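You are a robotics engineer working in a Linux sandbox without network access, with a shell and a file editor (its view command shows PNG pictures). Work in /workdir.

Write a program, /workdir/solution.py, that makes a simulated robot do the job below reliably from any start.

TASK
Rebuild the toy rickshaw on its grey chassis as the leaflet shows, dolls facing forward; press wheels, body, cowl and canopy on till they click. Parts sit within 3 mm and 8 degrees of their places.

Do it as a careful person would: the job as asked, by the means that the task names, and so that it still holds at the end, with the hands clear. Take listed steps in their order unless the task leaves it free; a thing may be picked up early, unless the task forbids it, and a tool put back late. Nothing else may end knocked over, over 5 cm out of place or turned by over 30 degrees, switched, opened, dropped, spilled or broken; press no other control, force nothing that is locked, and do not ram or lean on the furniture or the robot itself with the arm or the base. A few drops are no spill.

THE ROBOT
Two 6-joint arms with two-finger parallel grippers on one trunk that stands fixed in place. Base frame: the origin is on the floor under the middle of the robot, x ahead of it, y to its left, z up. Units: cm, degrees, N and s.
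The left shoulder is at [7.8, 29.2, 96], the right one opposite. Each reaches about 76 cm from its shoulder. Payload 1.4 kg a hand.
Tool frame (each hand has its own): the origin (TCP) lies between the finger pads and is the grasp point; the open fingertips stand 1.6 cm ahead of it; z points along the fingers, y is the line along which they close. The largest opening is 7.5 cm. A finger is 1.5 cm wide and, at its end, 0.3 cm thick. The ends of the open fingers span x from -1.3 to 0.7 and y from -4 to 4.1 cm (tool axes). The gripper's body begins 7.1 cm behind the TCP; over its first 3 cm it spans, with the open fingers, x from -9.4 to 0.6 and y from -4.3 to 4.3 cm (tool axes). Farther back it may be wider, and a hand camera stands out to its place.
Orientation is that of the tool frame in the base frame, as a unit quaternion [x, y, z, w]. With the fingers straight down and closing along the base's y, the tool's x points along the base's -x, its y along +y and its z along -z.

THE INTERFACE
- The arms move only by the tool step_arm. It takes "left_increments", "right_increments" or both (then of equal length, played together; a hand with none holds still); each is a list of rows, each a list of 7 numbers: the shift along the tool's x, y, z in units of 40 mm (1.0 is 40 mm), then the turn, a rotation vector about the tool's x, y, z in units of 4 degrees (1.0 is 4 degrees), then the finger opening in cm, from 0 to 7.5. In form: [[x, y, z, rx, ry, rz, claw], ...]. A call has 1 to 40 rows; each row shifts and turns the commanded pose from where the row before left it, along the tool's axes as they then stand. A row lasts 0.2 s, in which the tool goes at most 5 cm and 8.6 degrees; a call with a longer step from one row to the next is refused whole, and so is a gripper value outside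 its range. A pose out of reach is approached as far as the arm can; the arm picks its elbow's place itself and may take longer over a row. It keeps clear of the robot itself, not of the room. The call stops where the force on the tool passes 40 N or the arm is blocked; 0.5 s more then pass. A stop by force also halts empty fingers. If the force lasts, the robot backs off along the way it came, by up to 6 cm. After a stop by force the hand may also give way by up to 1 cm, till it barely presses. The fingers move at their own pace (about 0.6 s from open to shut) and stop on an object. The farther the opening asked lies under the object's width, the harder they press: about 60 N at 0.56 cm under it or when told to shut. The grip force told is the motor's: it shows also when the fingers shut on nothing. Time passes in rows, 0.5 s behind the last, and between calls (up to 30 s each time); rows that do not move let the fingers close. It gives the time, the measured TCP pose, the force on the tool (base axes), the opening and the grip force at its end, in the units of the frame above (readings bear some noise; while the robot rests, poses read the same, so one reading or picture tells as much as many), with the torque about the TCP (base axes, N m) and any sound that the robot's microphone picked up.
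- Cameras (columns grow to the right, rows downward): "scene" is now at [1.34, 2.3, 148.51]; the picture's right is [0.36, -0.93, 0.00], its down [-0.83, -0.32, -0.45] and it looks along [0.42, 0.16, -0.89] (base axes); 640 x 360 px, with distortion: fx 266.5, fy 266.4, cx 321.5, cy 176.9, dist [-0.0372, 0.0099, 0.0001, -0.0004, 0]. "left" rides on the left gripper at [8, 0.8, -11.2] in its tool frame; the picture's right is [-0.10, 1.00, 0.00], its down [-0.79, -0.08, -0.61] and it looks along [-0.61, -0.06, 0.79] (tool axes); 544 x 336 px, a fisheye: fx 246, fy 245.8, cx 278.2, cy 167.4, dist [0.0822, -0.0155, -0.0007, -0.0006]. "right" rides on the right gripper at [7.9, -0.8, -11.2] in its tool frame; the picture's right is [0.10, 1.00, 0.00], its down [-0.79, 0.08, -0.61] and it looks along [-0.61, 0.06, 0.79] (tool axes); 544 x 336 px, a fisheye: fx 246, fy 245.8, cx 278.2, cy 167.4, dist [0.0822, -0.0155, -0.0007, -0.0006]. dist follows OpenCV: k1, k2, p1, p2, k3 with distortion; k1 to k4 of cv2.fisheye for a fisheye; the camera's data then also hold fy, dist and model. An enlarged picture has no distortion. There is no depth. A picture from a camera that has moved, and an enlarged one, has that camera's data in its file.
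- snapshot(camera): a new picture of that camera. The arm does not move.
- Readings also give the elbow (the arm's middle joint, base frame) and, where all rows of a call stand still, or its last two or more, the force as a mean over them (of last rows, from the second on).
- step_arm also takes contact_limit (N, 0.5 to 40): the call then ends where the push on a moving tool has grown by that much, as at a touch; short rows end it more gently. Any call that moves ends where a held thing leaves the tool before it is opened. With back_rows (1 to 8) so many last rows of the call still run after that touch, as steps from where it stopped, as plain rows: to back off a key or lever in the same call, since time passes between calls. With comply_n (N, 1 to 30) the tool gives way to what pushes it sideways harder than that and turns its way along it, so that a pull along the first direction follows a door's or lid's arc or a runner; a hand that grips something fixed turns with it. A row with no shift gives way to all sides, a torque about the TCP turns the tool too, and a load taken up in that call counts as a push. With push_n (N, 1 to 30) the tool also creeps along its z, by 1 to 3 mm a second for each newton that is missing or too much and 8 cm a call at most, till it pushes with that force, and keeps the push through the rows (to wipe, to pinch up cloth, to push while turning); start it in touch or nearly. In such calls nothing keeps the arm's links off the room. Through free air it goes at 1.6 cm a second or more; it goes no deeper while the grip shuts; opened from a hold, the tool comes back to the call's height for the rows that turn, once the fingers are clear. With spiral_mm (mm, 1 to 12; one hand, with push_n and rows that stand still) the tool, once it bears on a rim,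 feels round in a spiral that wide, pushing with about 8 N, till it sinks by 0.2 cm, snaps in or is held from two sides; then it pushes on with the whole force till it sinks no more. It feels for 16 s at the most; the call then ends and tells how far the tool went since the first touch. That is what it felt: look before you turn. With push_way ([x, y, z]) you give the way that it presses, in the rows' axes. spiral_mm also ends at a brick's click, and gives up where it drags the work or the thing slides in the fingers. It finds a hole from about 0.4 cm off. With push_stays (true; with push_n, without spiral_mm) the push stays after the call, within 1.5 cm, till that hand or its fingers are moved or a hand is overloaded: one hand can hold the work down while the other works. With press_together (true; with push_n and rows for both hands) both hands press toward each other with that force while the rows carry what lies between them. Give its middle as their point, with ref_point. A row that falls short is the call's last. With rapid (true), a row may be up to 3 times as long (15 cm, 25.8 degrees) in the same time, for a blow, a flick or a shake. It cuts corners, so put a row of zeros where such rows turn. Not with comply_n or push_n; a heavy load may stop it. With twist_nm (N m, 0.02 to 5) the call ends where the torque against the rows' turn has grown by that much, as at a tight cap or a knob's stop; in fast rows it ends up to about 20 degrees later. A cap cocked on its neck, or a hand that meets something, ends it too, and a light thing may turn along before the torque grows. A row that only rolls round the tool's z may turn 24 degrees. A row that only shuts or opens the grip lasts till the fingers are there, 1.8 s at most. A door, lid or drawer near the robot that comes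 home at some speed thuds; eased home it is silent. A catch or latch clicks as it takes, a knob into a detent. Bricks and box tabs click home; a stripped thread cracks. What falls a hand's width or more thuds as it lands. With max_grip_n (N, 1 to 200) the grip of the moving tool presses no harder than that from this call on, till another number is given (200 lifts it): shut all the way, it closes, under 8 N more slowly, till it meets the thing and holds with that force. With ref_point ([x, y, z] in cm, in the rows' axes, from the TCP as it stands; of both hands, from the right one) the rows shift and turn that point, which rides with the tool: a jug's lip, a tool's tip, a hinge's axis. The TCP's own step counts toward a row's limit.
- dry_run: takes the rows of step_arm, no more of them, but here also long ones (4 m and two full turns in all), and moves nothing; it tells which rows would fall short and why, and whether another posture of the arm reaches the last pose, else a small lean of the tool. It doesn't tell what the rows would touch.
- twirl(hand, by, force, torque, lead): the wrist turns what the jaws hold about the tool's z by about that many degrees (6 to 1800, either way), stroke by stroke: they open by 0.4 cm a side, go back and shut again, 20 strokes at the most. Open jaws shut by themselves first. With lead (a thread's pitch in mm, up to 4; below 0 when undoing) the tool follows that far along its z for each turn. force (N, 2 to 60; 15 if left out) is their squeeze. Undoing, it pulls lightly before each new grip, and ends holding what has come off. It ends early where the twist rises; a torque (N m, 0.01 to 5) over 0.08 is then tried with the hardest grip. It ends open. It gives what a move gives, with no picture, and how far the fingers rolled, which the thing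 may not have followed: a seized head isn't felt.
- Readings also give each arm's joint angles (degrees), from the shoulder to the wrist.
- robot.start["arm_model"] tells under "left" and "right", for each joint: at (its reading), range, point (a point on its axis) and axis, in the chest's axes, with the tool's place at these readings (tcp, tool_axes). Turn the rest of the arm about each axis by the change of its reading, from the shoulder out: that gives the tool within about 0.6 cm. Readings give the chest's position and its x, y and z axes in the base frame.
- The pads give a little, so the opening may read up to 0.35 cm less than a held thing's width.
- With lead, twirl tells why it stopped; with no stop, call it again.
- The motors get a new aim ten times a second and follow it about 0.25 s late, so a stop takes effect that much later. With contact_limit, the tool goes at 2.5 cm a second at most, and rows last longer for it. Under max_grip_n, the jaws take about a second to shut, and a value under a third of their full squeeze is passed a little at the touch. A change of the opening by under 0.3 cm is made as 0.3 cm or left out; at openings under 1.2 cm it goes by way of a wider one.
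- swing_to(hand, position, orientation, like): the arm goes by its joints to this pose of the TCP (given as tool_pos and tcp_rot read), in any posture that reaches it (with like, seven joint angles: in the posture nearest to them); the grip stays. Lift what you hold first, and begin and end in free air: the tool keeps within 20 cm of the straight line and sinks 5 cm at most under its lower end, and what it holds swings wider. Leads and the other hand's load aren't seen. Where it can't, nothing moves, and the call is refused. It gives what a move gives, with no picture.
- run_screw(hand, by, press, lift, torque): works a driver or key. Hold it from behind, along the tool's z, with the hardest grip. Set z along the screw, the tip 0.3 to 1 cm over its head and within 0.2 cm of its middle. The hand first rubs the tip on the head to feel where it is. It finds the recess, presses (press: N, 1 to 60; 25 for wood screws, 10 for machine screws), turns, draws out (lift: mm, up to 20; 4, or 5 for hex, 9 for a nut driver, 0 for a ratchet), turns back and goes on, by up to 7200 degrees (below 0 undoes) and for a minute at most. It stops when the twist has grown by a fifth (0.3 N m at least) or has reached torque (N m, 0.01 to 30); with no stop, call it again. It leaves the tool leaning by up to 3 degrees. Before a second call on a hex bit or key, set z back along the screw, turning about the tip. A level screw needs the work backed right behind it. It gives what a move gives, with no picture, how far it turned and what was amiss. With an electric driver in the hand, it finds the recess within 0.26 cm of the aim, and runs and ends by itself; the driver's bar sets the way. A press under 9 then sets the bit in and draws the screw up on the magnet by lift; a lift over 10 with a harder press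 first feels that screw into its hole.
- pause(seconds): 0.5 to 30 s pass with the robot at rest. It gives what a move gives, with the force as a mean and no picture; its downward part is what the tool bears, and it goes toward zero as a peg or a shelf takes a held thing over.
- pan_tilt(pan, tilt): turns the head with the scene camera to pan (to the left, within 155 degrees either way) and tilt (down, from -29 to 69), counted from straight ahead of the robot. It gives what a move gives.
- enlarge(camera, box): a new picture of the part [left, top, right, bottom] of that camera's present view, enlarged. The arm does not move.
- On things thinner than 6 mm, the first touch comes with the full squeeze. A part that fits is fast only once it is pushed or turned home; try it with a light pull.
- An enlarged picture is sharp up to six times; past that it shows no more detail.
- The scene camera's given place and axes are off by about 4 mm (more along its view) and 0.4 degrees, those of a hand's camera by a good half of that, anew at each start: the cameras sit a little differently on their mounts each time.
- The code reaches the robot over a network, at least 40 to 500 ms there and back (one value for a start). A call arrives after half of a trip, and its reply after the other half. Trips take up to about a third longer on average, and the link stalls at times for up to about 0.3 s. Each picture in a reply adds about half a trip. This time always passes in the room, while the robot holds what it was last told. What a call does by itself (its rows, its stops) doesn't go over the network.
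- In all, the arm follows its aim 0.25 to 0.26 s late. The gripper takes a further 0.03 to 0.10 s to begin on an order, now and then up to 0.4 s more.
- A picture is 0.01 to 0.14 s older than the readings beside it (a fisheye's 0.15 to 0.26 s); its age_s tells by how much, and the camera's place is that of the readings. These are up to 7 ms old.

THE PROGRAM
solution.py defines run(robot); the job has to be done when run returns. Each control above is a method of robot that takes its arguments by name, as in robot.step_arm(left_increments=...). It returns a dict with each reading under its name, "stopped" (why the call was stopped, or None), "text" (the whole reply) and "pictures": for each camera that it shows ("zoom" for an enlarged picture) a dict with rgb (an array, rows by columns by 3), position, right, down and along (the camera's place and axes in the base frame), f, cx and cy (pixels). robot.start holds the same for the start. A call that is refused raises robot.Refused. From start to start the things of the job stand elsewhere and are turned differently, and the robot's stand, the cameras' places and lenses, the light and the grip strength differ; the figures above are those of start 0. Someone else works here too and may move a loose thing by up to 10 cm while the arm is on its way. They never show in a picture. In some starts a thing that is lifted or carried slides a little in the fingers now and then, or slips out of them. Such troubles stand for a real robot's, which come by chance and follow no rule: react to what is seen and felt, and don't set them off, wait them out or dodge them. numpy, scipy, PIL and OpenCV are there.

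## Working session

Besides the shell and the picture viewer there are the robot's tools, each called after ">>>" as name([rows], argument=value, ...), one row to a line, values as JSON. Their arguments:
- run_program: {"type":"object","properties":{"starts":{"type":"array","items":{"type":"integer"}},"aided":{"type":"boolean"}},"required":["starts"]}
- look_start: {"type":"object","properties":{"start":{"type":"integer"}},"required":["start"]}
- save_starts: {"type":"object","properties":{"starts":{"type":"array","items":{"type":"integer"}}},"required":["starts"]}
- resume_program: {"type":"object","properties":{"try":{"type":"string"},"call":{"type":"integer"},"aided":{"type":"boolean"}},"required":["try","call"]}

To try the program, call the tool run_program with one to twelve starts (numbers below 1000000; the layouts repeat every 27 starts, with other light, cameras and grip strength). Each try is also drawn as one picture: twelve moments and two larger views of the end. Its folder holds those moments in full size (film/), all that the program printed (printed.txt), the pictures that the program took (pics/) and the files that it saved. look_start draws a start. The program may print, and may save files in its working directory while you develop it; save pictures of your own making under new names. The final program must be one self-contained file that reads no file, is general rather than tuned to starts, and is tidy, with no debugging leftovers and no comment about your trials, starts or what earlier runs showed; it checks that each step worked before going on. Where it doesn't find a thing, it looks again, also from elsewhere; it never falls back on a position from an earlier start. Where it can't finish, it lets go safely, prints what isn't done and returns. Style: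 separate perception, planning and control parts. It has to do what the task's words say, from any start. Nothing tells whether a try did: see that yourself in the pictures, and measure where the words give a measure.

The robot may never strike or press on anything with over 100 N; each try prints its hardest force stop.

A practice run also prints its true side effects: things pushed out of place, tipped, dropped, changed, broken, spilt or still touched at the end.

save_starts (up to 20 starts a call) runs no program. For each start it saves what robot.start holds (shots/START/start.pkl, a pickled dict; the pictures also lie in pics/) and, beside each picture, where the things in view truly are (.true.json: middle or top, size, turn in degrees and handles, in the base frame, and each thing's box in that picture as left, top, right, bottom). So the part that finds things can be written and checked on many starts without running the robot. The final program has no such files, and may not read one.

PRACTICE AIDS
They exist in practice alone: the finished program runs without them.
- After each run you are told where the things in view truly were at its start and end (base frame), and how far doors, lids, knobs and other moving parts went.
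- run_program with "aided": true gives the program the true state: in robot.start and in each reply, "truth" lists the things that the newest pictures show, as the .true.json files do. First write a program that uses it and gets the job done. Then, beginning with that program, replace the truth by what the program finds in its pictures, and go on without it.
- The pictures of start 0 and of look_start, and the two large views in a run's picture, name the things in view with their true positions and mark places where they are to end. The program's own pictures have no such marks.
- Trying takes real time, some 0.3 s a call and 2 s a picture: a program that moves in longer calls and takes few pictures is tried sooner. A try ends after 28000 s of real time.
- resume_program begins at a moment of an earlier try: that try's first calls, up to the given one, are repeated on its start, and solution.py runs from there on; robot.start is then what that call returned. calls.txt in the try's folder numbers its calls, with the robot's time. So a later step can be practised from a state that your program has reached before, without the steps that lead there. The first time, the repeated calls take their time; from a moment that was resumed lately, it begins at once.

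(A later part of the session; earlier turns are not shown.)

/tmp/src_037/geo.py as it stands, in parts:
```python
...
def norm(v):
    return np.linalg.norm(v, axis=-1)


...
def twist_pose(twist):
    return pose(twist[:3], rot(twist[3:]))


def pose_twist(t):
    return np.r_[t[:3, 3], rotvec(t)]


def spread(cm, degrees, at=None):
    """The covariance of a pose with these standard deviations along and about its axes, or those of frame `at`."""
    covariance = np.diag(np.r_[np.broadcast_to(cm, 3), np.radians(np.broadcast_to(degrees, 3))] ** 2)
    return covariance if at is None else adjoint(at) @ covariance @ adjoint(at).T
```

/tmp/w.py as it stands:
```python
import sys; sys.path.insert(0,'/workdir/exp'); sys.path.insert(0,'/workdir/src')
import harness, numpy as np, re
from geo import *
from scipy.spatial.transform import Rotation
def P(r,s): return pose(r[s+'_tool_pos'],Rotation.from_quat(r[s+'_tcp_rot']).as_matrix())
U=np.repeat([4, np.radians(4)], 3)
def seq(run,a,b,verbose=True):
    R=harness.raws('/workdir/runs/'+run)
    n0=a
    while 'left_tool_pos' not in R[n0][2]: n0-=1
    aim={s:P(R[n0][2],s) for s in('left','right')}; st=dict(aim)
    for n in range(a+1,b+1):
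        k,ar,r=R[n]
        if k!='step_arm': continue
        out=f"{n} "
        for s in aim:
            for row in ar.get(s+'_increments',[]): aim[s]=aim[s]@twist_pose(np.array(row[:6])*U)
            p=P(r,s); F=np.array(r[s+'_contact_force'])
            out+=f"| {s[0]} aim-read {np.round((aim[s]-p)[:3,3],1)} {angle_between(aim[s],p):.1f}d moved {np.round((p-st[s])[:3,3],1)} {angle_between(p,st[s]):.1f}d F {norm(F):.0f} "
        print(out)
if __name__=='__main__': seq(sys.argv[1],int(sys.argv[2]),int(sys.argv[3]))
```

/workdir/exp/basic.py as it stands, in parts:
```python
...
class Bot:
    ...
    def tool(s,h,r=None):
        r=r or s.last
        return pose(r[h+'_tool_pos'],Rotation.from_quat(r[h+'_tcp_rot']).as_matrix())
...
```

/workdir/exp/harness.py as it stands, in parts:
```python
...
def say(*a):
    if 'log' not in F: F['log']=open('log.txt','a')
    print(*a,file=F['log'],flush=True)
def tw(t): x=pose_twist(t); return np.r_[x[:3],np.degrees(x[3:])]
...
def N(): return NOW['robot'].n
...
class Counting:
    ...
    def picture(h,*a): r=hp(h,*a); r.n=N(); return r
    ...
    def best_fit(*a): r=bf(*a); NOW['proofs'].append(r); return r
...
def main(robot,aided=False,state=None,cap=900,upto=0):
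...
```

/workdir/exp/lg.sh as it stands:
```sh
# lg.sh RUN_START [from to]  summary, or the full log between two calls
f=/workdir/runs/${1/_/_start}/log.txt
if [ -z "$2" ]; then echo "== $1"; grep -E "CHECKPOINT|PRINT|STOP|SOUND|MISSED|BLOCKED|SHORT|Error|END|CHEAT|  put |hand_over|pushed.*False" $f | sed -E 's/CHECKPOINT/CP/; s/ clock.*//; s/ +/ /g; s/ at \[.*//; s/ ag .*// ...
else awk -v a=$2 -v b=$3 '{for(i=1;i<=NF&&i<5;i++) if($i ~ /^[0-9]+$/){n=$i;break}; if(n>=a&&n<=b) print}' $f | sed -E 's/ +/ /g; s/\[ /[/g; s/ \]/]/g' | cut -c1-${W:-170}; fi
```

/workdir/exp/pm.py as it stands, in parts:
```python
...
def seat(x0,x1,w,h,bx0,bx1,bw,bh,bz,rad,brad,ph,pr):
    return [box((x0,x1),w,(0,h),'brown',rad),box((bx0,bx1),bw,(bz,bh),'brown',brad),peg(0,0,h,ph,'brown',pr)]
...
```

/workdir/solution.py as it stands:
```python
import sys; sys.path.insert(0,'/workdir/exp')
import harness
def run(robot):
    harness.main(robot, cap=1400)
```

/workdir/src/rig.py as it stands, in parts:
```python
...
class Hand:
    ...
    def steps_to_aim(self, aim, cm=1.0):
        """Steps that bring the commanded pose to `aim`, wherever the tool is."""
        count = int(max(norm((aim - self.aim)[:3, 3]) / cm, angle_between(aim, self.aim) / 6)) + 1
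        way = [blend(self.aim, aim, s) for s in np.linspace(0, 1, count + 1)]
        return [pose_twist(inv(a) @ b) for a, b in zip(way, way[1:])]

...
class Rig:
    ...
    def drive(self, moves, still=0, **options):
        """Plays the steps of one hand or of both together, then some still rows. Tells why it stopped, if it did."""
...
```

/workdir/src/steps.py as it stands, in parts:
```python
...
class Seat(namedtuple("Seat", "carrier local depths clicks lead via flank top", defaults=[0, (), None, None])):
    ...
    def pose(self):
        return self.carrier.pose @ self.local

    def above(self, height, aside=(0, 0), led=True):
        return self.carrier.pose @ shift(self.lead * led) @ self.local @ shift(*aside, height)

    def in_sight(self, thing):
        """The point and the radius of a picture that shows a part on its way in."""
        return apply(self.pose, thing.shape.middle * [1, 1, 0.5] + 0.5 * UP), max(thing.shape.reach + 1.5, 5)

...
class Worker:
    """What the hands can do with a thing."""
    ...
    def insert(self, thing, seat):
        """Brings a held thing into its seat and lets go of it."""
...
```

```bash
cd /workdir; W=170 bash exp/lg.sh 042_9 233 306 | grep -v "^ see .* ag 0.[89]" | head -75; python /tmp/w.py 042_start9 235 260 | tail -5
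```

```text
 see 233 r wheel ag 0.51 0.70 0.84 0.77 ext 3 sur 0.1 [0.49 0.4 -0.19 2.78 -1.28 -0.63]
 push 235 wheel off [0.01 -0.01 1. 0.04 0.05 0.28]
 236 [0.03 0.02 0.79 0.12 -0.07 0.24] F [-0.45 -0.93 -0.97]
 237 [0.02 0.01 0.59 0.12 -0.08 0.24] F [2.8 -0.38 -0.28]
 238 [-0. 0.08 0.51 0.2 0.35 0.02] F [-1.24 0.02 0.21]
 239 [-0.02 0.08 0.47 0.91 0.36 0.25] F [0.52 -0.09 2.02]
 240 [-0.01 0.06 0.36 1.04 0.63 0.16] F [1.91 -0.5 4.04]
 241 [-0.05 0.09 0.35 0.6 1.19 -0.11] F [0.3 1.1 5.88]
 242 [-0.11 0.13 0.28 0.8 1. -0.29] F [-0.08 0.6 5.84]
 243 [-0.15 0.23 0.19 0.65 1.11 -0.58] F [-0.06 0.83 8.62]
 244 [-0.17 0.26 0.16 0.55 1.76 -0.46] F [-0.35 3.83 12.3]
 245 [-0.25 0.18 0.03 0.5 1.77 -0.34] F [1.66 2.14 12.41]
 246 [-0.27 0.12 -0.08 0.05 2.33 0.13] F [0.55 3.33 14.02]
 247 [-0.35 0.11 -0.1 -0.38 2.41 0.16] F [1.19 2.46 16.36]
 248 [-0.39 0.05 -0.26 -0.86 2.68 0.07] F [0.89 3.48 17.48]
 249 [-0.6 -0.1 -0.43 -3.49 3.21 -0.16] F [1.77 0.7 16.68]
 250 [-0.62 -0.16 -0.52 -3.58 3.21 -0.13] F [0.79 2.58 18.72]
 251 [-0.73 -0.21 -0.75 -3.02 3.43 -0.23] F [0.72 2.07 18.22]
 252 [-0.75 -0.23 -0.79 -3.03 4.01 -0.53] F [2.06 1.54 21.59]
 253 [-0.82 -0.32 -1.01 -3.72 4.17 -0.62] F [0.91 1.63 22.69]
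 254 [-0.83 -0.43 -1.27 -3.83 4.44 -0.66] F [2.24 3.55 22.81]
 255 [-0.91 -0.44 -1.42 -4.02 4.22 -0.4] F [1.34 2.4 26.52]
 256 [-0.87 -0.58 -1.55 -4.26 4.18 -0.09] F [0.4 3.52 28.32]
 257 [-0.78 -0.78 -1.78 -4.97 4.28 0.25] F [3.02 4.3 31.32]
 258 [-0.75 -0.98 -1.84 -5.03 4.63 0.77] F [1.6 5.1 31.53]
 259 [-0.76 -1.18 -2.03 -5.72 4.7 1.16] F [3.68 3.46 33.44]
 260 [-1.11 -0.91 -0. -8. 8.16 0.57] F [-0.1 0.22 5.04]
 pushed 260 False
 see 262 l chassis MISSED ag 0.31 0.35 0.67 ext 8 sur 1.9 [0. 0. 0. 0. -0. -0.]
 see 262 l wheel ag 0.75 0.79 0.96 0.96 ext 10 sur 2.3 [-0.12 -0.25 0.41 15.86 0.38 -0.62]
 see 263 r chassis ag 0.49 0.55 0.95 0.97 ext 19 sur 0.7 [0.29 0.13 1.19 -1.98 19.52 -1.39]
 BLOCKED 265 left [0.24 -0.38 0.21 -1.48 -3.05 3.63] [1. 0.4 0.5]
 SHORT 266 out of reach, approached as far as the arm can: row 1 (row 1: joint 4 at its end (1 is at the shoulder); short by 0.5 cm and 2.0 degrees)
 PAUSE 267
 PAUSE 268
 SHORT 271 out of reach, approached as far as the arm can: row 1 (row 1: joint 4 at its end (1 is at the shoulder); short by 0.3 cm and 3.0 degrees)
 BLOCKED 272 left [0.41 -0.13 0.33 -1.57 -3.79 3.84] [0. 0. -1.4]
 SHORT 273 out of reach, approached as far as the arm can: row 1 (row 1: joint 4 at its end (1 is at the shoulder); short by 1.0 cm and 5.0 degrees)
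 PAUSE 274
 see 275 l chassis ag 0.74 0.73 0.73 ext 5 sur 0.9 [0.03 -0.07 -0.09 -0.14 -1.03 0.36]
 SHORT 277 out of reach, approached as far as the arm can: row 1 (row 1: joint 4 at its end (1 is at the shoulder); short by 0.4 cm and 2.0 degrees)
 BLOCKED 278 left [0.46 -0.22 0.32 -1.45 -3.24 2.31] [0.9 -0.3 -0.1]
 SHORT 279 out of reach, approached as far as the arm can: row 1 (row 1: joint 4 at its end (1 is at the shoulder); short by 1.0 cm and 4.0 degrees)
 PAUSE 280
 SHORT 283 out of reach, approached as far as the arm can: row 1 (row 1: joint 4 at its end (1 is at the shoulder); short by 0.7 cm and 3.0 degrees)
 BLOCKED 284 left [0.49 -0.17 0.4 -1.78 -2.62 1.37] [1.6 -0.1 1.]
 SHORT 285 out of reach, approached as far as the arm can: row 1 (row 1: joint 4 at its end (1 is at the shoulder); short by 0.5 cm and 2.0 degrees)
 PAUSE 286
 SHORT 289 out of reach, approached as far as the arm can: row 1 (row 1: joint 4 at its end (1 is at the shoulder); short by 0.7 cm and 4.0 degrees)
 BLOCKED 290 left [0.46 -0.16 0.4 -1.95 -2.72 1.87] [1.7 0.2 0.1]
 SHORT 291 out of reach, approached as far as the arm can: row 1 (row 1: joint 4 at its end (1 is at the shoulder); short by 0.6 cm and 2.0 degrees)
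 PAUSE 292
 see 294 r wheel ag 0.76 0.89 0.88 ext 2 sur 0.2 [-0. -0. 0.01 -0.25 -0.02 0.]
 SHORT 295 out of reach, approached as far as the arm can: row 1 (row 1: joint 4 at its end (1 is at the shoulder); short by 0.4 cm and 2.0 degrees)
 BLOCKED 296 left [0.46 -0.25 0.31 -2.09 -2.68 2.08] [0. 0.5 -0.4]
 SHORT 297 out of reach, approached as far as the arm can: row 1 (row 1: joint 4 at its end (1 is at the shoulder); short by 0.5 cm and 2.0 degrees)
 PAUSE 298
 see 300 r wheel ag 0.77 0.84 0.82 ext 2 sur 0.3 [-0. 0.01 -0.01 -0.2 -0.01 -0.01]
 SHORT 301 out of reach, approached as far as the arm can: row 1 (row 1: joint 4 at its end (1 is at the shoulder); short by 0.8 cm and 4.0 degrees)
 BLOCKED 302 left [0.46 -0.16 0.45 -2. -2.66 1.49] [1.5 -1. -0.3]
 SHORT 303 out of reach, approached as far as the arm can: row 1 (row 1: joint 4 at its end (1 is at the shoulder); short by 0.6 cm and 3.0 degrees)
PRINT 303 Trying to mount wheel 3: the wheel does not go home
CHECKPOINT mount_wheel_3 call 303 clock 396.6 cpu 103
 COMPARE 303 map [0.1 0.6 -0.1] 0.7 leaflet [0.6 -0.5 0.] y-1 t0; LOST
 put 303 wheel left w 3.34 at [-0.01 -0.03 0.06] z [-0.02 -0.34 -0.94] x [0.02 -0.94 0.34] [39. 4. 74.06]
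 make_way 303 right
 get_free 303 right
 get_free 304 left
PRINT 305 Trying to mount wheel 3: the left hand has no free way
CHECKPOINT mount_wheel_3 call 305 clock 408.4 cpu 114
256 | l aim-read [-0.7 -2.  -1. ] 4.6d moved [-0.1 -1.3 -3.3] 4.6d F 29 | r aim-read [0.3 4.2 9.1] 20.3d moved [-0.1 -0.4 -0.8] 1.7d F 16 
257 | l aim-read [-0.6 -2.2 -1. ] 5.0d moved [-0.2 -1.3 -3.5] 5.0d F 32 | r aim-read [0.3 4.4 9.9] 22.0d moved [-0.1 -0.4 -0.8] 2.0d F 18 
258 | l aim-read [-0.6 -2.3 -1.1] 5.4d moved [-0.3 -1.4 -3.7] 5.4d F 32 | r aim-read [ 0.3  4.5 10.8] 23.7d moved [-0.1 -0.4 -0.8] 1.8d F 19 
259 | l aim-read [-0.5 -2.5 -1. ] 6.0d moved [-0.4 -1.4 -4. ] 6.0d F 34 | r aim-read [ 0.2  4.8 11.8] 25.4d moved [-0.2 -0.4 -0.9] 1.7d F 22 
260 | l aim-read [-0.  -0.4 -0.1] 1.3d moved [-0.4 -0.9 -3.9] 7.3d F 5 | r aim-read [0.5 0.7 1.3] 3.3d moved [-0.7 -1.1 -2.2] 5.1d F 5 
```

```bash
cd /workdir; cat exp/harness.py; ls runs/042_start10 | head -30
```

```text
"""dev only: logging, checkpoints and truth-based stand-ins around the job"""
import sys,pickle,os,time,re,traceback
os.environ['OMP_NUM_THREADS']='1'; os.environ['OPENBLAS_NUM_THREADS']='1'
sys.path.insert(0,'/workdir/src'); sys.path.insert(0,'/workdir/exp')
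import job as J, eyes as E, steps as S, rig as R
from job import *
from fake import inform,layout,NAMES,true_pose
np.set_printoptions(precision=2,suppress=True,linewidth=200)
F={}; NOW={'cap':1e9}
def say(*a):
    if 'log' not in F: F['log']=open('log.txt','a')
    print(*a,file=F['log'],flush=True)
def tw(t): x=pose_twist(t); return np.r_[x[:3],np.degrees(x[3:])]
def start_no(): return int(re.search(r'start(\d+)',os.getcwd())[1])
def N(): return NOW['robot'].n
class Enough(BaseException): pass
class Counting:
    def __init__(s,robot,n=0): s.r=robot; s.start=robot.start; s.n=n; s.Refused=robot.Refused; s.truth=None; NOW['robot']=s
    def __getattr__(s,k):
        if k.startswith('__'): raise AttributeError(k)
        def f(**a):
            if s.n>=NOW['cap']: raise Enough()
            r=recorded(s.n+1,k) if s.n<NOW.get('upto',0) else getattr(s.r,k)(**a); s.n+=1; s.last=r
            if r.get('pictures'):
                s.truth=r.get('truth'); seen=NOW.setdefault('seen',{})
                for t in s.truth or []:
                    for key in [q for q in seen if q[0]==t['name'] and ('wheel' not in q[0] or norm(np.subtract(q[1],t['centre']))<2)]: del seen[key]
                    seen[t['name'],tuple(t['centre'])]=t
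            with open('raw.pkl','ab') as g: pickle.dump((s.n,k,a,{x:v for x,v in r.items() if x not in('pictures','truth','arm_model')}),g)
            if 'out of reach' in r.get('text',''): say('   SHORT',s.n,r['text'][r['text'].index('out of reach'):][:200].split('\n')[0])
            if r.get('stopped'): say('   STOP',s.n,r['stopped'][:150])
            if any(not np.any(v) for q,v in r.items() if 'allow a turn' in q): say('   SHORT',s.n,'cramped')
            if k=='pause': say('   PAUSE',s.n)
            if r.get('heard'): say('   SOUND',s.n,r['heard'])
            return r
        return f
def recorded(n,k):
    import json,glob,cv2
    R=NOW['raws']; assert R[n][0]==k,(n,k,R[n][0]); r=dict(R[n][2])
    if k in('enlarge','snapshot'):
        order=[q for q in sorted(R) if R[q][0] in('enlarge','snapshot')]
        f=[f for f in sorted(glob.glob(NOW['from']+'/pics/*.png'),key=lambda f:int(f.split('/')[-1].split('_')[0])) if not f.split('/')[-1].startswith('000')]
        f=f[len(f)-len(order):][order.index(n)]; d=json.load(open(f[:-3]+'json')); d['rgb']=cv2.imread(f)[...,::-1].copy()
        r['pictures']={'zoom' if k=='enlarge' else R[n][1]['camera']:d}
    return r
def truth_of(th):
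    T=[t for t in NOW['robot'].truth or [] if NAMES.get(t['name'])==th.name]
    return min(T,key=lambda t:norm(t['centre']-th.middle)) if T else None
def name_of(rig,th): return getattr(th,'name',None) or 'tool_'+[h.side for h in rig.hands if h.tool is th][0]
def wrapm(cls,k,before=None,after=None):
    g=getattr(cls,k)
    def f(self,*a,**kw):
        if before: before(self,*a,**kw)
        r=g(self,*a,**kw)
        if after: after(self,r,*a,**kw)
        return r
    setattr(cls,k,f)
HOMES=dict(seat=(8.89,0,2.8),bench=(1.9,0,4.12),handlebar=(11.11,0,4.35),driver=(8.89,0,5.23),passenger=(2.28,0,5.44),canopy=(6.33,0,7.1),suitcase=(4.58,0,10.31))
def true_offsets():
    T={NAMES.get(t['name']):t for t in NOW['robot'].truth or []}; c=T.get('chassis')
    if not c or c['tilt']>10: return ''
    M=inv(true_pose(c,CHASSIS)); out=[]
    for n,home in HOMES.items():
        if n in T:
            e=apply(M,np.array(T[n]['centre']))-home; y=wrap(T[n]['yaw']-c['yaw'],360/PARTS[n].alike)
            if norm(e)<8: out.append(n[:3]+(f' {e.round(1)}' if norm(e)>.19 else '')+f' y{y:.0f}'+(f" t{T[n]['tilt']:.0f}" if T[n]['tilt']>1 else ''))
    return ' '.join(out)
def note(rig,hand,things,pic):
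    v=inv(hand.camera.pose)
    d=dict(n=pic.n,side=hand.side,camera=hand.camera.pose,things=[rig.scenery.index(t) for t in things if t in rig.scenery],placed=[(name_of(rig,t),v@t.pose) for t in rig.scenery],widths={h.side:h.width for h in rig.hands},merged=list(NOW['job'].merged),truth=NOW['robot'].truth,guess=NOW.pop('guess',None))
    with open('views.pkl','ab') as f: pickle.dump(d,f)
def instrument():
    fit0=Eyes.fit
    def fit(self,*a,**k): r=fit0(self,*a,**k); NOW.setdefault('fits',[]).append(r); return r
    Eyes.fit=fit
    take0=Eyes.take_in
    def take_in(self,picture,hand,th,*a,**k):
        NOW['fits']=[]; m=pose(th.shape.middle); before=inv(hand.camera.pose)@th.pose@m
        NOW.setdefault('guess',{})[name_of(self.rig,th)]=(before@inv(m),self.rig.belief.doubt(hand.camera,th))
        r=take0(self,picture,hand,th,*a,**k); fs=NOW['fits']
        say(f'    see {N()} {hand.side[0]} {name_of(self.rig,th)}','' if r else 'hidden' if r is None else 'MISSED','ag',*[f'{f.agreement:.2f}' for f in fs],f'ext {fs[0].extent:.0f} sur {fs[0].surprise:.1f}' if fs else '',tw(inv(before)@inv(hand.camera.pose)@th.pose@m))
        return r
    Eyes.take_in=take_in
    for k in('take','put','hand_over'):
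        wrapm(Worker,k,before=lambda s,th,st,k=k:say(' ',k,N(),th.name,st.hand.side,'w',round(st.width,2),'at',apply(st.grasp,(0,0,1.52)),'z',st.grasp[:3,2],'x',st.grasp[:3,0],'' if st.place is None else st.place[:3,3]))
    wrapm(Hand,'grip',after=lambda h,r,w,**k:say('    grip',N(),h.side,round(w,2),'->',h.width,h.rig.reply[h.side+'_gripper_force'],h.force))
    wrapm(Worker,'view',after=lambda s,r,h,*a,**k:say('    view',N(),h.side,r,h.camera.pose[:3,3]))
    wrapm(Hand,'creep',after=lambda h,r,goal,*a,**k:r or say('    BLOCKED',N(),h.side,tw(inv(goal)@h.tool.pose),h.force))
    def pushing(s,h,g,seat,*a): NOW['push']=(h,g,seat,h.force); say('    push',N(),h.load and h.load.name,'off',tw(inv(seat.pose)@h.tool.pose@inv(g)))
    wrapm(Worker,'push_home',before=pushing,after=lambda s,r,th,seat,*a:(NOW.pop('push'),say('    pushed',N(),r)))
    def drove(rig,r,*a,**k):
        if 'push' in NOW:
            h,g,seat,f0=NOW['push']
            say('      ',N(),tw(inv(seat.pose)@h.tool.pose@inv(g)),'F',(h.force-f0)@seat.pose[:3,:3])
    wrapm(Rig,'drive',after=drove)
    wrapm(Job,'merge',before=lambda s,th,seat:s.merged.append((th.name,seat.local)))
    def settled(s,th,seat):
        a,b=truth_of(th),truth_of(s.chassis); say('  SEATED',N(),th.name,'seen',tw(inv(seat.pose)@th.pose),'truth',a and (a['centre'],a['yaw'],a['tilt']),b and (b['centre'],b['yaw'],b['tilt']),
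          'rel',apply(inv(true_pose(b,CHASSIS)),true_pose(a,th.shape)[:3,3]) if a and b and b['tilt']<3 else '')
    wrapm(Job,'merge',before=settled)
    cs=Job.check_seats
    def check_seats(s,*ths,**k):
        try: return cs(s,*ths,**k)
        finally:
            say('  SEATS',N(),*[f"{n[:3]} {'LOST ' if not p.found else ''}{s.seat_of(n).offset(p)[0]:.2f}/{s.seat_of(n).offset(p)[1]:.0f}" for n,p in s.parts.items() if n!='chassis' and p in s.rig.things and isinstance(p.parent,Thing)],'TRUE',true_offsets())
    Job.check_seats=check_seats
    v0=Eyes.verify
    def verify(s,views,th,play):
        NOW['fits']=[]; log=NOW['vfits']=[]; r=v0(s,views,th,play); say('    verify',N(),th.name,'MISSED' if r is False else r,*[f'{f.agreement:.2f}/{f.extent:.0f}' for f in log[:2*len(views)]]); return r
    Eyes.verify=verify
    wrapm(Eyes,'fit',after=lambda s,r,*a,**k:NOW.setdefault('vfits',[]).append(r))
    wrapm(Eyes,'take_in',before=lambda *a:len(NOW.get('vfits',[]))>50 and NOW['vfits'].clear(),after=lambda s,r,pic,hand,th:note(s.rig,hand,[th],pic))
    wrapm(Eyes,'find_swung',after=lambda s,r,pic,th:say('    SWUNG',N(),th.name,r))
    wrapm(Worker,'look_at_seat',after=lambda s,r,h,th,seat:th.name=='canopy' and say('    CANOPY',N(),tw(inv(seat.pose)@th.pose),true_offsets()))
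    for k in('let_down','get_free','make_way'): wrapm(Worker,k,before=lambda s,x,*a,k=k:say('   ',k,N(),getattr(x,'side',None) or x.name))
    hp=Hand.picture
    def picture(h,*a): r=hp(h,*a); r.n=N(); return r
    Hand.picture=picture
    def attempt(s,label,*a): save(s,label.replace(' ','_'))
    wrapm(Job,'attempt',before=attempt)
    import scout as C
    wrapm(C.Finder,'__init__',after=lambda s,r,eyes,hand,p:(say('  LOOK',N(),hand.side,p,'cpu',round(time.process_time())),NOW.update(finder=s,look=(N(),NOW['robot'].truth))))
    wrapm(C.Finder,'go_through',after=lambda s,r:say('   lost',*[t.name for t in s.rig.things if not t.found],'level',round(s.rig.level,2)) or keep(s))
    def keep(s):
        v=inv(s.hand.camera.pose)
        with open('looks.pkl','ab') as f: pickle.dump(dict(n=NOW['look'][0],truth=NOW['look'][1],camera=s.hand.camera.pose,table=v@s.rig.table.pose,placed=[(name_of(s.rig,t),v@t.pose) for t in s.rig.scenery]),f)
    wrapm(C.Finder,'enter',after=lambda s,r,th,*a:say('    FOUND',N(),th.name,th.middle,'z',th.pose[:3,2]))
    wrapm(C.Finder,'recognise',before=lambda s,th,*a:NOW.update(sought=th.name))
    wrapm(C.Overview,'traces',after=lambda s,r,sh,*a:say('    trace','tray' if sh is TRAY else 'leaflet',*[f'{m:.2f}' for m,_ in r]))
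    import spot as P
    bf=P.best_fit
    def best_fit(*a): r=bf(*a); NOW['proofs'].append(r); return r
    P.best_fit=best_fit
    wrapm(C.Overview,'proof',before=lambda *a:NOW.update(proofs=[]),after=lambda s,r,pic,sh,g,*a:say('    proof',N(),NOW['sought'],('OK' if r.sure else 'UNSURE') if r else 'no',*[f'{100*m:.0f}/{100*f.agreement:.0f}' for (m,_),f in zip(g,NOW['proofs'])],f"ext {NOW['proofs'][0].extent/sh.reach:.1f}",hit(g[0][1],sh,pic)))
    def hit(t,sh,pic):
        p=apply(NOW['finder'].hand.camera.pose@t,sh.middle)
        return 'TRUE' if any(NAMES.get(x['name'])==NOW['sought'] and norm(p-x['centre'])<3.5 for x in NOW.get('seen',{}).values()) else p.round()
    wrapm(C.Scout,'search',after=lambda s,r,*a:compare(s.rig))
    wrapm(C.Scout,'face',after=lambda s,r,*a:compare(s.rig))
    bd=C.bounds
    def bounds(rig,points,brinks): say('  BRINKS',*[f'{apply(b,(0,10-b[1,3],0))[0]:.1f}/{heading(b[:3,0]):.1f}' for b in brinks]); return bd(rig,points,brinks)
    C.bounds=bounds
    J.print=lambda *a:say('PRINT',N(),*a)
def compare(rig):
    pairs=[]
    for th in rig.things:
        T=[t for t in NOW.get('seen',{}).values() if NAMES.get(t['name'])==th.name or th.name in('tray','leaflet') and th.name in t['name']]
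        if th.found and T and not th.holder: pairs.append((th,min(T,key=lambda t:norm(t['centre']-th.middle))))
    good=[(apply(th.pose,PARTS.get(th.name,th.shape).middle),np.array(t['centre'])) for th,t in pairs if th.shape.pinches]
    if len(good)<3: return
    a,b=np.array(good).transpose(1,0,2); w=np.ones(len(a))
    for _ in range(8):
        ca,cb=np.average(a,0,w),np.average(b,0,w); ang=np.angle(np.sum(w*((b-cb)@[1,1j,0])*np.conj((a-ca)@[1,1j,0])),deg=True); M=pose(cb)@turn('z',ang)@pose(-ca); w=1/(.1+norm(apply(M,a)-b))**2
    out=[]
    for th,t in pairs:
        P=M@th.pose; e=apply(P,PARTS.get(th.name,th.shape).middle)-t['centre']; y=wrap(heading(P[:3,0])-t['yaw']-90*(th.name=='leaflet'),360/(th.shape.alike or 360000)); tl=angle_to(P[:3,2],UP)-t['tilt']
        if t['tilt']>60: y=0
        if th.name=='leaflet': e[2]=0
        if norm(e)>.45 or abs(y)>2.5 or abs(tl)>2: out.append(f'{th.name} {e.round(1)} y{y:.0f} t{tl:.0f};')
    say('  COMPARE',N(),'map',(cb-ca).round(1),round(ang,1),*out,'LOST',*[t.name for t in rig.things if not t.found])
def survey_only(robot):
    import cv2; cv2.setNumThreads(1)
    instrument(); job=NOW['job']=Job(Counting(robot)); job.merged=[]
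    try:
        job.look_around(); save(job,'surveyed')
        for n in('driver','passenger'): job.scout.face(job.parts[n])
    except Exception: say(traceback.format_exc())
    say('END',N(),job.rig.reply['clock'],round(time.process_time()))
def save(job,tag):
    r=job.rig.robot; job.rig.robot=None; job.n=r.n; reply=job.rig.reply; job.rig.reply={k:v for k,v in reply.items() if k!='pictures'}
    pickle.dump(job,open(f'state_{r.n}.pkl','wb')); job.rig.robot=r; job.rig.reply=reply; say('CHECKPOINT',tag,'call',r.n,'clock',reply['clock'],'cpu',round(time.process_time()))
def shape_of(name,merged=()):
    sh={**PARTS,'wheel':WHEEL,'white':TRAY,'cream':TRAY,'tray':TRAY,'leaflet':LEAFLET,'block':BLOCK}[name]
    if name=='chassis':
        for n,local in merged: sh=sh.joined(shape_of(n),local)
    return sh
def restore(robot,path):
    job=pickle.load(open(path,'rb')); job.rig.robot=Counting(robot,job.n); NOW['job']=job
    job.rig.__dict__.setdefault('cramps',0)
    for h in job.rig.hands: h.tool.__dict__.setdefault('lag',0.)
    for t in job.rig.things: t.shape=shape_of(t.name,job.merged)
    return job
def cheat():
    def survey(self):
        inform(NOW['job'],layout(start_no()%27))
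    def find(self,th):
        rig=self.rig; W=NOW['job'].worker
        for h in sorted(rig.hands,key=lambda h:h.load is not None):
            W.view(h,th.middle*[1,1,0]+rig.level*UP,lambda s:3*(1+s[:,2]),(30,36)); h.picture(); t=truth_of(th)
            if t:
                say('  CHEAT find',t); th.place(rig.table,inv(rig.table.pose)@true_pose(t,PARTS.get(th.name,WHEEL)),spread(.3,4)); th.found=True; return
        raise Trouble('not found')
    Scout.survey,Scout.find=survey,find
def main(robot,aided=False,state=None,cap=900,upto=0):
    NOW['cap']=cap
    if upto: NOW.update(upto=upto,raws=raws(os.path.dirname(state))); NOW['from']=os.path.dirname(state)
    import cv2; cv2.setNumThreads(1)
    instrument()
    if aided: cheat()
    if state: job=restore(robot,state)
    else: job=NOW['job']=Job(Counting(robot)); job.merged=[]
    try: job.run()
    except Enough: say('PRINT',N(),'ENOUGH')
    except Exception: say(traceback.format_exc()); raise
    say('END',N(),job.rig.reply['clock'],round(time.process_time()))
def raws(run):
    out={}
    with open(run+'/raw.pkl','rb') as f:
        while True:
            try: n,k,a,r=pickle.load(f); out[n]=(k,a,r)
            except EOFError: return out
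calls.txt
film
film.png
log.txt
looks.pkl
pics
printed.txt
raw.pkl
solution.py
state_0.pkl
state_109.pkl
state_184.pkl
state_228.pkl
state_234.pkl
state_280.pkl
state_486.pkl
state_533.pkl
state_546.pkl
state_598.pkl
state_641.pkl
state_680.pkl
state_737.pkl
state_773.pkl
state_80.pkl
state_822.pkl
state_869.pkl
state_920.pkl
views.pkl
```

```bash
cd /workdir; cat src/belief.py | sed -n 1,175p
```

```text
import numpy as np
from geo import *
from vision import *


class Belief:
    """One Gaussian over the errors of the arms, the cameras and the things: an extended Kalman filter."""

    def __init__(self):
        self.nodes, self.covariance = [], np.zeros((0, 0))

    def enrol(self, node, covariance):
        start, size = len(self.covariance), len(covariance)
        self.covariance = np.pad(self.covariance, (0, size))
        self.covariance[start:, start:] = covariance
        self.nodes.append(node)
        return slice(start, start + size)

    def slope(self, a, b):
        """How the pose of `b` as seen from `a` (None: the room) changes with the errors, in the axes of `b`."""
        return b.slope() if a is None else b.slope() - adjoint(inv(b.pose) @ a.pose) @ a.slope()

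    def doubt(self, a, b):
        slope = self.slope(a, b)
        return slope @ self.covariance @ slope.T

    def _correct(self, a, b, at, target, noise, information):
        """Moves frame `at` on `b` toward `target` in `a`, as far as the covariances and `noise` let it."""
        total = np.zeros(len(self.covariance))
        for _ in range(3):
            slope = adjoint(inv(at)) @ self.slope(a, b)
            shared = self.covariance @ slope.T
            prior = slope @ shared + noise
            miss = pose_twist(inv(b.pose @ at) @ (target if a is None else a.pose @ target))
            step = shared @ np.linalg.solve(prior, miss + slope @ total) - total
            for node in self.nodes:
                node.nudge(step[node.span])
            total += step
        weight = np.linalg.inv(prior) if information is None else np.linalg.solve(np.eye(6) + information @ prior,
                                                                                  information)
        self.covariance -= shared @ weight @ shared.T
        self.covariance = (self.covariance + self.covariance.T) / 2

    def tell(self, a, b, expected, cm, degrees, at=np.eye(4)):
        """Takes in that frame `at` on `b` lies at `expected` in `a`, within these spreads."""
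        self._correct(a, b, at, expected, spread(cm, degrees), None)

    def surprise(self, a, b, expected, cm, degrees, at=np.eye(4)):
        """By how many standard deviations such a tale differs from the belief."""
        lever, miss = adjoint(inv(at)), pose_twist(inv(b.pose @ at) @ a.pose @ expected)
        return np.sqrt(miss @ np.linalg.solve(lever @ self.doubt(a, b) @ lever.T + spread(cm, degrees), miss))

    def absorb(self, camera, thing, fit):
        sight = inv(fit.pose)[:3, 3]
        depth = np.r_[unit(sight), 0, 0, 0] * 0.02 * max(norm(sight) - 24, 0)
        self._correct(camera, thing, np.eye(4), fit.pose, FIT_NOISE + np.outer(depth, depth), fit.information)


FIT_NOISE = spread(0.012, 0.2)


class Frame:
    """A pose that is fixed to a parent (None: the room) and known only within some spread."""

    def __init__(self, belief, parent, local, cm, degrees):
        self.belief, self.parent, self.local = belief, parent, local
        self.span = belief.enrol(self, spread(cm, degrees))

    @property
    def pose(self):
        return self.local if self.parent is None else self.parent.pose @ self.local

    def slope(self):
        slope = np.zeros((6, len(self.belief.covariance)))
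        if self.parent is not None:
            slope = adjoint(inv(self.local)) @ self.parent.slope()
        slope[:, self.span] += np.eye(6)
        return slope

    def nudge(self, step):
        self.local = self.local @ twist_pose(step)

    def _restate(self, slope):
        change = np.eye(len(self.belief.covariance))
        change[self.span] = slope
        self.belief.covariance = change @ self.belief.covariance @ change.T

    def attach(self, parent):
        """From now on it moves with `parent`."""
        self._restate(self.belief.slope(parent, self))
        self.parent, self.local = parent, self.pose if parent is None else inv(parent.pose) @ self.pose

    def reframe(self, t):
        """It has turned out to lie at `t` of where it was thought."""
        self._restate(adjoint(inv(t)) @ np.eye(len(self.belief.covariance))[self.span])
        self.local = self.local @ t

    def loosen(self, covariance):
        """It may have moved by so much."""
        self.belief.covariance[self.span, self.span] += covariance

    def place(self, parent, local, covariance):
        """Forgets what was known and starts from a new guess."""
        self.belief.covariance[self.span] = self.belief.covariance[:, self.span] = 0
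        self.parent, self.local = parent, local
        self.loosen(covariance)


class Wrist:
    """The true pose of a tool. It differs from the read one by each joint's offset, its give under the arm's weight
    and its play, by the first joint's backlash, and by a wobble. Play and wobble are forgotten as the arm moves on."""

    OFFSET, GIVE, PLAY = [1.5, 1.5, 1.5, 2, 2, 3], [0, 0.1, 0.1, 0.4, 0.4, 0.4], [0.05, 0.03, 0.03, 0.06, 0.1, 0.1]
    VARIANCE = np.r_[np.radians([*OFFSET, *GIVE, *PLAY]) ** 2, np.diag(spread(0.2, 0.5))]
    BACKLASH = 0.12

    def __init__(self, belief, chain, read, joints):
        self.belief, self.chain, self.read, self.joints = belief, chain, read, joints
        self.errors, self.lag = np.zeros(24), 0.0
        self.span = belief.enrol(self, np.diag(self.VARIANCE))
        self.nudge(0)

    def _true_joints(self, joints, errors, lag):
        give = errors[6:12] * self.chain.weight_torques(joints)
        return joints + np.degrees(errors[:6] + give + errors[12:18]) + lag * np.eye(6)[0]

    def _error(self, joints, errors, lag):
        return inv(self.chain.pose(joints)) @ self.chain.pose(self._true_joints(joints, errors, lag)) @ twist_pose(errors[18:])

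    def nudge(self, step):
        self.errors = self.errors + step
        self.true_joints = self._true_joints(self.joints, self.errors, self.lag)
        self.pose = self.read @ self._error(self.joints, self.errors, self.lag)

    def slope(self):
        tool, points, axes = self.chain.forward(self.true_joints)
        turns = np.hstack([np.cross(axes, tool[:3, 3] - points) @ tool[:3, :3], axes @ tool[:3, :3]]).T
        slope = np.zeros((6, len(self.belief.covariance)))
        slope[:, self.span] = np.hstack([turns, turns * self.chain.weight_torques(self.joints), turns, np.eye(6)])
        return slope

    def _kept(self, read, joints):
        """The shares of the errors that are left after a move to these readings."""
        way = np.linalg.norm(read[:3, 3] - self.read[:3, 3]) / 30 + angle_between(read, self.read) / 60
        play = np.exp(-np.abs(joints - self.joints) / 0.25 - min(0.3, 10 * way))
        return np.r_[np.ones(12), play, np.full(6, np.exp(-(way / 0.7) ** 2 - 0.03 * way - 0.0003))]

    def as_read(self, goal):
        """What the motors will read when the tool truly stands at `goal`."""
        now, then = self.chain.inverse(np.array([self.pose, goal]))
        lag = np.clip(self.lag - 4 * (then - now)[0], -self.BACKLASH, self.BACKLASH)
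        left = self.errors * self._kept(goal @ inv(self.pose) @ self.read, self.joints + then - now)
        return goal @ inv(self._error(2 * then - self._true_joints(then, left, lag), left, lag))

    def moved_to(self, read, joints, passed=()):
        """Takes in new readings, and the poses that the motors have passed on the way to them."""
        swings = self.chain.inverse(np.array([self.read, *passed, read]))[:, 0]
        behind = swings - swings[-1]
        last = np.r_[behind[0], behind[np.abs(behind) > 3 * self.BACKLASH]][-1]
        kept, covariance = self._kept(read, joints), self.belief.covariance
        self.read, self.joints, self.lag = read, joints, np.clip(self.lag + last, -self.BACKLASH, self.BACKLASH)
        covariance[self.span] *= kept[:, None]
        covariance[:, self.span] *= kept
        covariance[self.span, self.span] += np.diag((1 - kept ** 2) * self.VARIANCE)
        self.nudge(self.errors * (kept - 1))

    def loosen(self, covariance):
        """A load may have bent the arm by so much more than its motors tell."""
        wobble = slice(self.span.stop - 6, self.span.stop)
        self.belief.covariance[wobble, wobble] += covariance
```

```bash
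cd /workdir; cat /tmp/head.py | head -30; cat > /tmp/x43.py <<'E'
import sys; sys.path.insert(0,'/workdir/exp')
import harness
from harness import *
UPTO=254
def trial(self, hand, grasp, seat, aim, gain, lean_, top, tag):
    holder, rig, depth = seat.carrier.holder, self.rig, seat.depths[-1]
    axis, free, clicks = seat.pose[:3, 2], hand.force, rig.clicks
    slack = {who: inv(who.tool.read) @ who.aim for who in (hand, holder) if who}
    anchor, home, push = holder.tool.pose, False, 0
    height = (inv(seat.pose) @ hand.tool.pose @ inv(grasp))[2, 3]
    thing=hand.load; last={}
    def look():
        pic=hand.picture(*seat.in_sight(thing)); out=[]
        for th in (seat.carrier,thing):
            doubt=spread(0.25,3,pose(seat.local[:3,3]) if th is not thing else np.eye(4))
            cam=inv(hand.camera.pose)
            g=last.get(th,cam@th.pose)
            others=[(thing.shape,cam@thing.pose),(hand.tool.shape,cam@hand.tool.pose)] if th is not thing else [(hand.tool.shape,cam@hand.tool.pose)]
            if th is not thing: others.append((holder.tool.shape,g@inv(th.local)))
            f=best_fit(pic,th.shape,g,doubt,others); last[th]=f.pose; out.append(f)
        say('X',tag,N(),'push %.1f'%push,'seen',tw(inv(out[0].pose@seat.local)@out[1].pose),'ag %.2f %.2f'%(out[0].agreement,out[1].agreement),'believed',tw(inv(seat.pose)@thing.pose),'holder off %.1f lag'%norm((holder.aim-holder.tool.read)[:3,3]),tw(inv(anchor)@holder.tool.pose))
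    for i in range(40):
        astray = pose_twist(inv(hand.tool.pose) @ seat.above(height, aim, led=False) @ grasp)
        steering = 0.65 * (push < 2 and height > depth - 0.2)
        moves = {hand: hand.steps_to_aim(pose(-axis * (0.3 if push > 8 else 0.2)) @ hand.aim @ twist_pose(steering * astray))}
        bent=pose_twist(inv(holder.tool.read@slack[holder])@holder.aim)
        want=pose_twist(inv(holder.tool.pose)@anchor)+lean_*bent
        moves[holder] = holder.steps_to_aim(holder.aim@twist_pose(want*(gain if push>2.5 else 1)),3)
        stopped = rig.drive(moves)
        push, (*aside, height) = (hand.force - free) @ axis, (inv(seat.pose) @ hand.tool.pose @ inv(grasp))[:3, 3]
        if height<0.3 and i%2==0: look()
        if rig.clicks>clicks or stopped or push>top: break
    look()
    rig.drive({who: who.steps_to_aim(who.tool.read @ rest) for who, rest in slack.items()})
    push=(hand.force - free) @ axis; look()
    return rig.clicks>clicks
def run(robot):
    old=Worker.push_home; count=[0]
    def push_home(self, hand, grasp, seat, aim, misses):
        if N()<UPTO: return old(self,hand,grasp,seat,aim,misses)
        count[0]+=1
        gain,lean_,top={1:(1,0,9.5),2:(2,0,9.5),3:(2,0.08,9.5)}.get(count[0],(2,0.08,30))
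        r=trial(self,hand,grasp,seat,aim,gain,lean_,top,f'{gain}/{lean_}')
        if r: NOW['cap']=N()
        return r
    Worker.push_home=push_home
    harness.main(robot,state='/workdir/runs/042_start7/state_200.pkl',upto=UPTO,cap=480)
E
cp /tmp/x43.py solution.py; cat exp/x.sh; cat /tmp/dry.py
```

```text
import sys; sys.path.insert(0,'/workdir/exp')
import harness
from harness import *
def rel():
    T={NAMES.get(t['name']):t for t in NOW['robot'].truth or []}; c=T['chassis']; M=inv(true_pose(c,CHASSIS))
    return ' '.join(f"{n[0]} {apply(M,np.array(T[n]['centre'])).round(1)} y{wrap(T[n]['yaw']-c['yaw'],180):.0f} t{T[n]['tilt']:.0f}" for n in('handlebar','canopy') if n in T)+f" d{wrap(T['driver']['yaw']-c['yaw'],360):.0f} ch {c['centre']} {c['yaw']:.0f} {c['tilt']}"
grep "^X" /workdir/runs/${1/_/_start}/log.txt | sed -E 's/ +/ /g; s/\[ /[/g; s/ \]/]/g; s/([ [-])0\./\1./g' | cut -c3-${W:-190}; grep -A12 Traceback /workdir/runs/${1/_/_start}/log.txt | tail -5
import sys; sys.path.insert(0,'/workdir')
import solution
class Rb:
    start={}; Refused=KeyError
    def __getattr__(s,k): 
        def f(**a): print('LIVE',k); raise SystemExit
        return f
solution.run(Rb())
```

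```bash
mkdir -p /tmp/dry_start7 && cd /tmp/dry_start7 && rm -f * && timeout 500 python /tmp/dry.py; tail -3 log.txt | cut -c1-200
```

```text
LIVE step_arm
    see 251 r chassis  ag 0.90 ext 16 sur 0.5 [-0.   -0.    0.    0.    0.11 -0.01]
    see 251 r wheel  ag 0.60 0.97 0.90 ext 4 sur 0.8 [ 0.01  0.01  0.05 -0.02 -0.18 -0.09]
    push 254 wheel off [ 0.   -0.03  0.94  0.31  0.05  0.17]
```

>>> resume_program(try="042_start7", call=254, aided=true)

```text
start 7: the program ran to its end; ended at 526 s after 120 calls; force stops 0; side effects: auto chassis is still touched; auto wheel is still touched; picture: runs/043_start7/film.png
truly, at the start (base frame, cm): rickshaw chassis middle [39.2, 6.1, 75.0], turned 8.0 degrees; rear bench middle [55.3, 34.5, 76.4], turned -94.0 degrees; passenger doll middle [54.8, 26.5, 76.4], turned -94.0 degrees; driver seat middle [44.4, -10.3, 76.0], turned -93.0 degrees; driver doll middle [39.1, -23.0, 76.4], turned -106.0 degrees; handlebar middle [43.7, -35.7, 75.7], turned -55.0 degrees; toy suitcase middle [41.9, -28.2, 75.2], turned 96.0 degrees; rickshaw wheel middle [46.0, 46.6, 74.9], turned -94.0 degrees; rickshaw wheel middle [45.6, 39.7, 74.9], turned -94.0 degrees; rickshaw wheel middle [45.1, 32.7, 74.9], turned -94.0 degrees; rickshaw wheel middle [44.7, 25.7, 74.9], turned -94.0 degrees; rear body middle [55.9, 44.1, 76.0], turned -94.0 degrees; front cowl middle [54.5, -12.2, 75.7], turned -93.0 degrees; rickshaw canopy middle [52.9, -23.8, 77.6], turned 58.0 degrees; white parts tray middle [48.9, -21.7, 74.8], turned -93.0 degrees; cream parts tray middle [51.2, 35.8, 74.7], turned -94.0 degrees
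truly, at the end (base frame, cm): rickshaw chassis middle [33.6, 14.5, 78.5], turned -27.0 degrees; rear bench middle [55.3, 34.5, 76.4], turned -94.0 degrees; passenger doll middle [54.8, 26.5, 76.4], turned -94.0 degrees; driver seat middle [44.4, -10.3, 76.0], turned -93.0 degrees; driver doll middle [39.1, -23.0, 76.4], turned -106.0 degrees; handlebar middle [43.7, -35.7, 75.7], turned -55.0 degrees; toy suitcase middle [41.9, -28.2, 75.2], turned 96.0 degrees; rickshaw wheel middle [46.0, 46.6, 74.9], turned -94.0 degrees; rickshaw wheel middle [40.2, 12.1, 79.6], turned 174.0 degrees; rickshaw wheel middle [28.7, 14.9, 75.6], turned 99.0 degrees; rickshaw wheel middle [30.2, 18.7, 80.3], turned 156.0 degrees; rear body middle [55.9, 44.1, 76.0], turned -94.0 degrees; front cowl middle [54.5, -12.2, 75.7], turned -93.0 degrees; rickshaw canopy middle [52.9, -23.8, 77.6], turned 58.0 degrees; cream parts tray middle [51.2, 35.8, 74.7], turned -94.0 degrees; white parts tray middle [48.9, -21.7, 74.8], turned -93.0 degrees
```

```bash
cd /workdir; W=175 bash exp/x.sh 043_7 | sed 's/believed/bel/; s/holder//'; grep -E "SOUND|STOP" runs/043_start7/log.txt
```

```text
1/0 260 push .3 seen [-.01 .06 .15 .18 .02 .17] ag .75 .78 bel [.06 .03 .15 -.48 -.13 -.11]  off .4 lag [-.05 -.01 .03 .02 -.12 -.1]
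1/0 263 push .9 seen [-.08 .06 .21 .11 .2 .76] ag .78 .76 bel [.07 . .11 .54 .24 .11]  off .9 lag [.04 .34 .04 -.78 .24 .41]
1/0 266 push 2.7 seen [-.12 .04 .28 .23 .52 .56] ag .80 .75 bel [.1 .06 -.04 .37 .55 -.35]  off 1.8 lag [-.13 .52 .06 -.86 -.24 .21]
1/0 269 push 3.4 seen [-.15 .03 .34 .38 .61 .55] ag .76 .77 bel [.14 .18 -.18 .45 .79 -.38]  off 3.0 lag [-.24 .63 -. -1.07 -.59 .27]
1/0 272 push 7.1 seen [-.19 -.01 .43 1.03 .5 .4] ag .82 .78 bel [.14 .16 -.44 1. .54 -.25]  off 4.3 lag [-.17 .64 .05 -1.22 -.41 .63]
1/0 275 push 10.5 seen [-.23 -.04 .56 1.23 .71 .53] ag .77 .75 bel [.07 .08 -.64 1.16 .89 .27]  off 5.9 lag [-.19 .78 .01 -1.44 -.24 .7]
1/0 276 push 10.5 seen [-.27 -.06 .67 1.2 .51 .5] ag .79 .73 bel [.07 .08 -.64 1.16 .89 .27]  off 5.9 lag [-.19 .78 .01 -1.44 -.24 .7]
1/0 278 push 1.2 seen [-.25 -.06 .79 1.4 1.01 .68] ag .73 .76 bel [.09 .02 .07 1.8 1.84 .41]  off .9 lag [-.2 1.26 .02 -2.48 -.15 .91]
2/0 300 push 9.2 seen [-.19 .33 .34 .8 .81 1.29] ag .68 .83 bel [-.01 .06 .23 1.08 .42 .01]  off 5.1 lag [-.15 .54 .06 -1.12 -.39 .55]
2/0 302 push 12.3 seen [-.21 .34 .41 1.15 .61 1.5] ag .70 .81 bel [-.05 .11 .05 1.46 .16 .14]  off 6.1 lag [-.16 .47 . -.94 -.41 .95]
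2/0 304 push .9 seen [-.24 .32 .45 .99 .47 2.33] ag .69 .81 bel [.07 .06 .54 1.17 .67 .47]  off 1.0 lag [-.16 .81 -.06 -1.52 -.33 .8]
2/0.08 325 push -.2 seen [-.1 .03 .22 -.65 -.1 .98] ag .76 .76 bel [.01 .03 .18 .14 .29 -.16]  off .6 lag [-.02 .1 -.05 -.22 -.01 .04]
2/0.08 328 push 2.4 seen [-.12 .03 .27 -.37 .34 .75] ag .74 .75 bel [.08 .04 .1 .56 .65 -.52]  off 1.4 lag [-.14 .4 .05 -.73 -.38 .21]
2/0.08 331 push 4.9 seen [-.16 .01 .31 -.23 .13 .84] ag .77 .78 bel [.01 .06 -.17 .68 .41 -.09]  off 2.9 lag [-.05 .3 .01 -.45 -.09 .36]
2/0.08 334 push 9.1 seen [-.18 -.01 .38 -.23 -.08 1.] ag .75 .79 bel [.1 .14 -.34 .51 .04 -.23]  off 5.2 lag [-.15 .39 -.06 -.15 -.36 .43]
2/0.08 336 push 13.0 seen [-.21 -.03 .45 .94 .9 .94] ag .76 .78 bel [.04 .07 -.65 1.28 .88 .18]  off 6.6 lag [-.1 .19 . -.9 -.24 .56]
2/0.08 338 push 1.3 seen [-.19 -.01 .51 1.55 1.51 1.16] ag .62 .77 bel [.07 -.03 .17 2.61 1.76 .22]  off 1.1 lag [-.14 .77 .01 -1.92 -.23 1.19]
2/0.08 359 push 1.7 seen [-.09 .01 .26 -.61 -.42 .85] ag .78 .79 bel [.01 -.05 .22 .4 -.03 .02]  off .4 lag [.02 .06 .03 -.25 .06 .02]
2/0.08 362 push 2.8 seen [-.13 .03 .32 -.46 -.01 1.] ag .78 .77 bel [.05 -. .11 .6 .46 -.08]  off .9 lag [-.04 .33 .04 -.93 -.14 .01]
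2/0.08 365 push 5.9 seen [-.15 . .36 .24 -.04 1.05] ag .73 .78 bel [.06 .03 -.08 1.45 .14 .03]  off 2.5 lag [-.08 .37 .05 -1.02 -.05 .76]
2/0.08 368 push 10.7 seen [-.19 -.02 .42 .67 -.24 .72] ag .76 .76 bel [.11 .13 -.43 1.58 -.05 -.18]  off 4.5 lag [-.07 .16 .14 -.66 -.23 .72]
2/0.08 371 push 17.0 seen [-.25 -.07 .54 .75 -1.23 1.09] ag .84 .77 bel [. .08 -.81 1.06 -.39 .7]  off 6.6 lag [.07 .07 -.06 -.11 .24 .5]
2/0.08 372 push 17.0 seen [-.29 -.09 .66 .75 -1.63 1.03] ag .88 .78 bel [. .08 -.81 1.06 -.39 .7]  off 6.6 lag [.07 .07 -.06 -.11 .24 .5]
2/0.08 374 push 4.6 seen [-.31 -.1 .76 .95 -2.15 .96] ag .81 .79 bel [.08 .11 -.11 1.4 .3 .57]  off 1.0 lag [-.08 .41 -.17 -.76 .32 -.09]
   SOUND 370 snap
```

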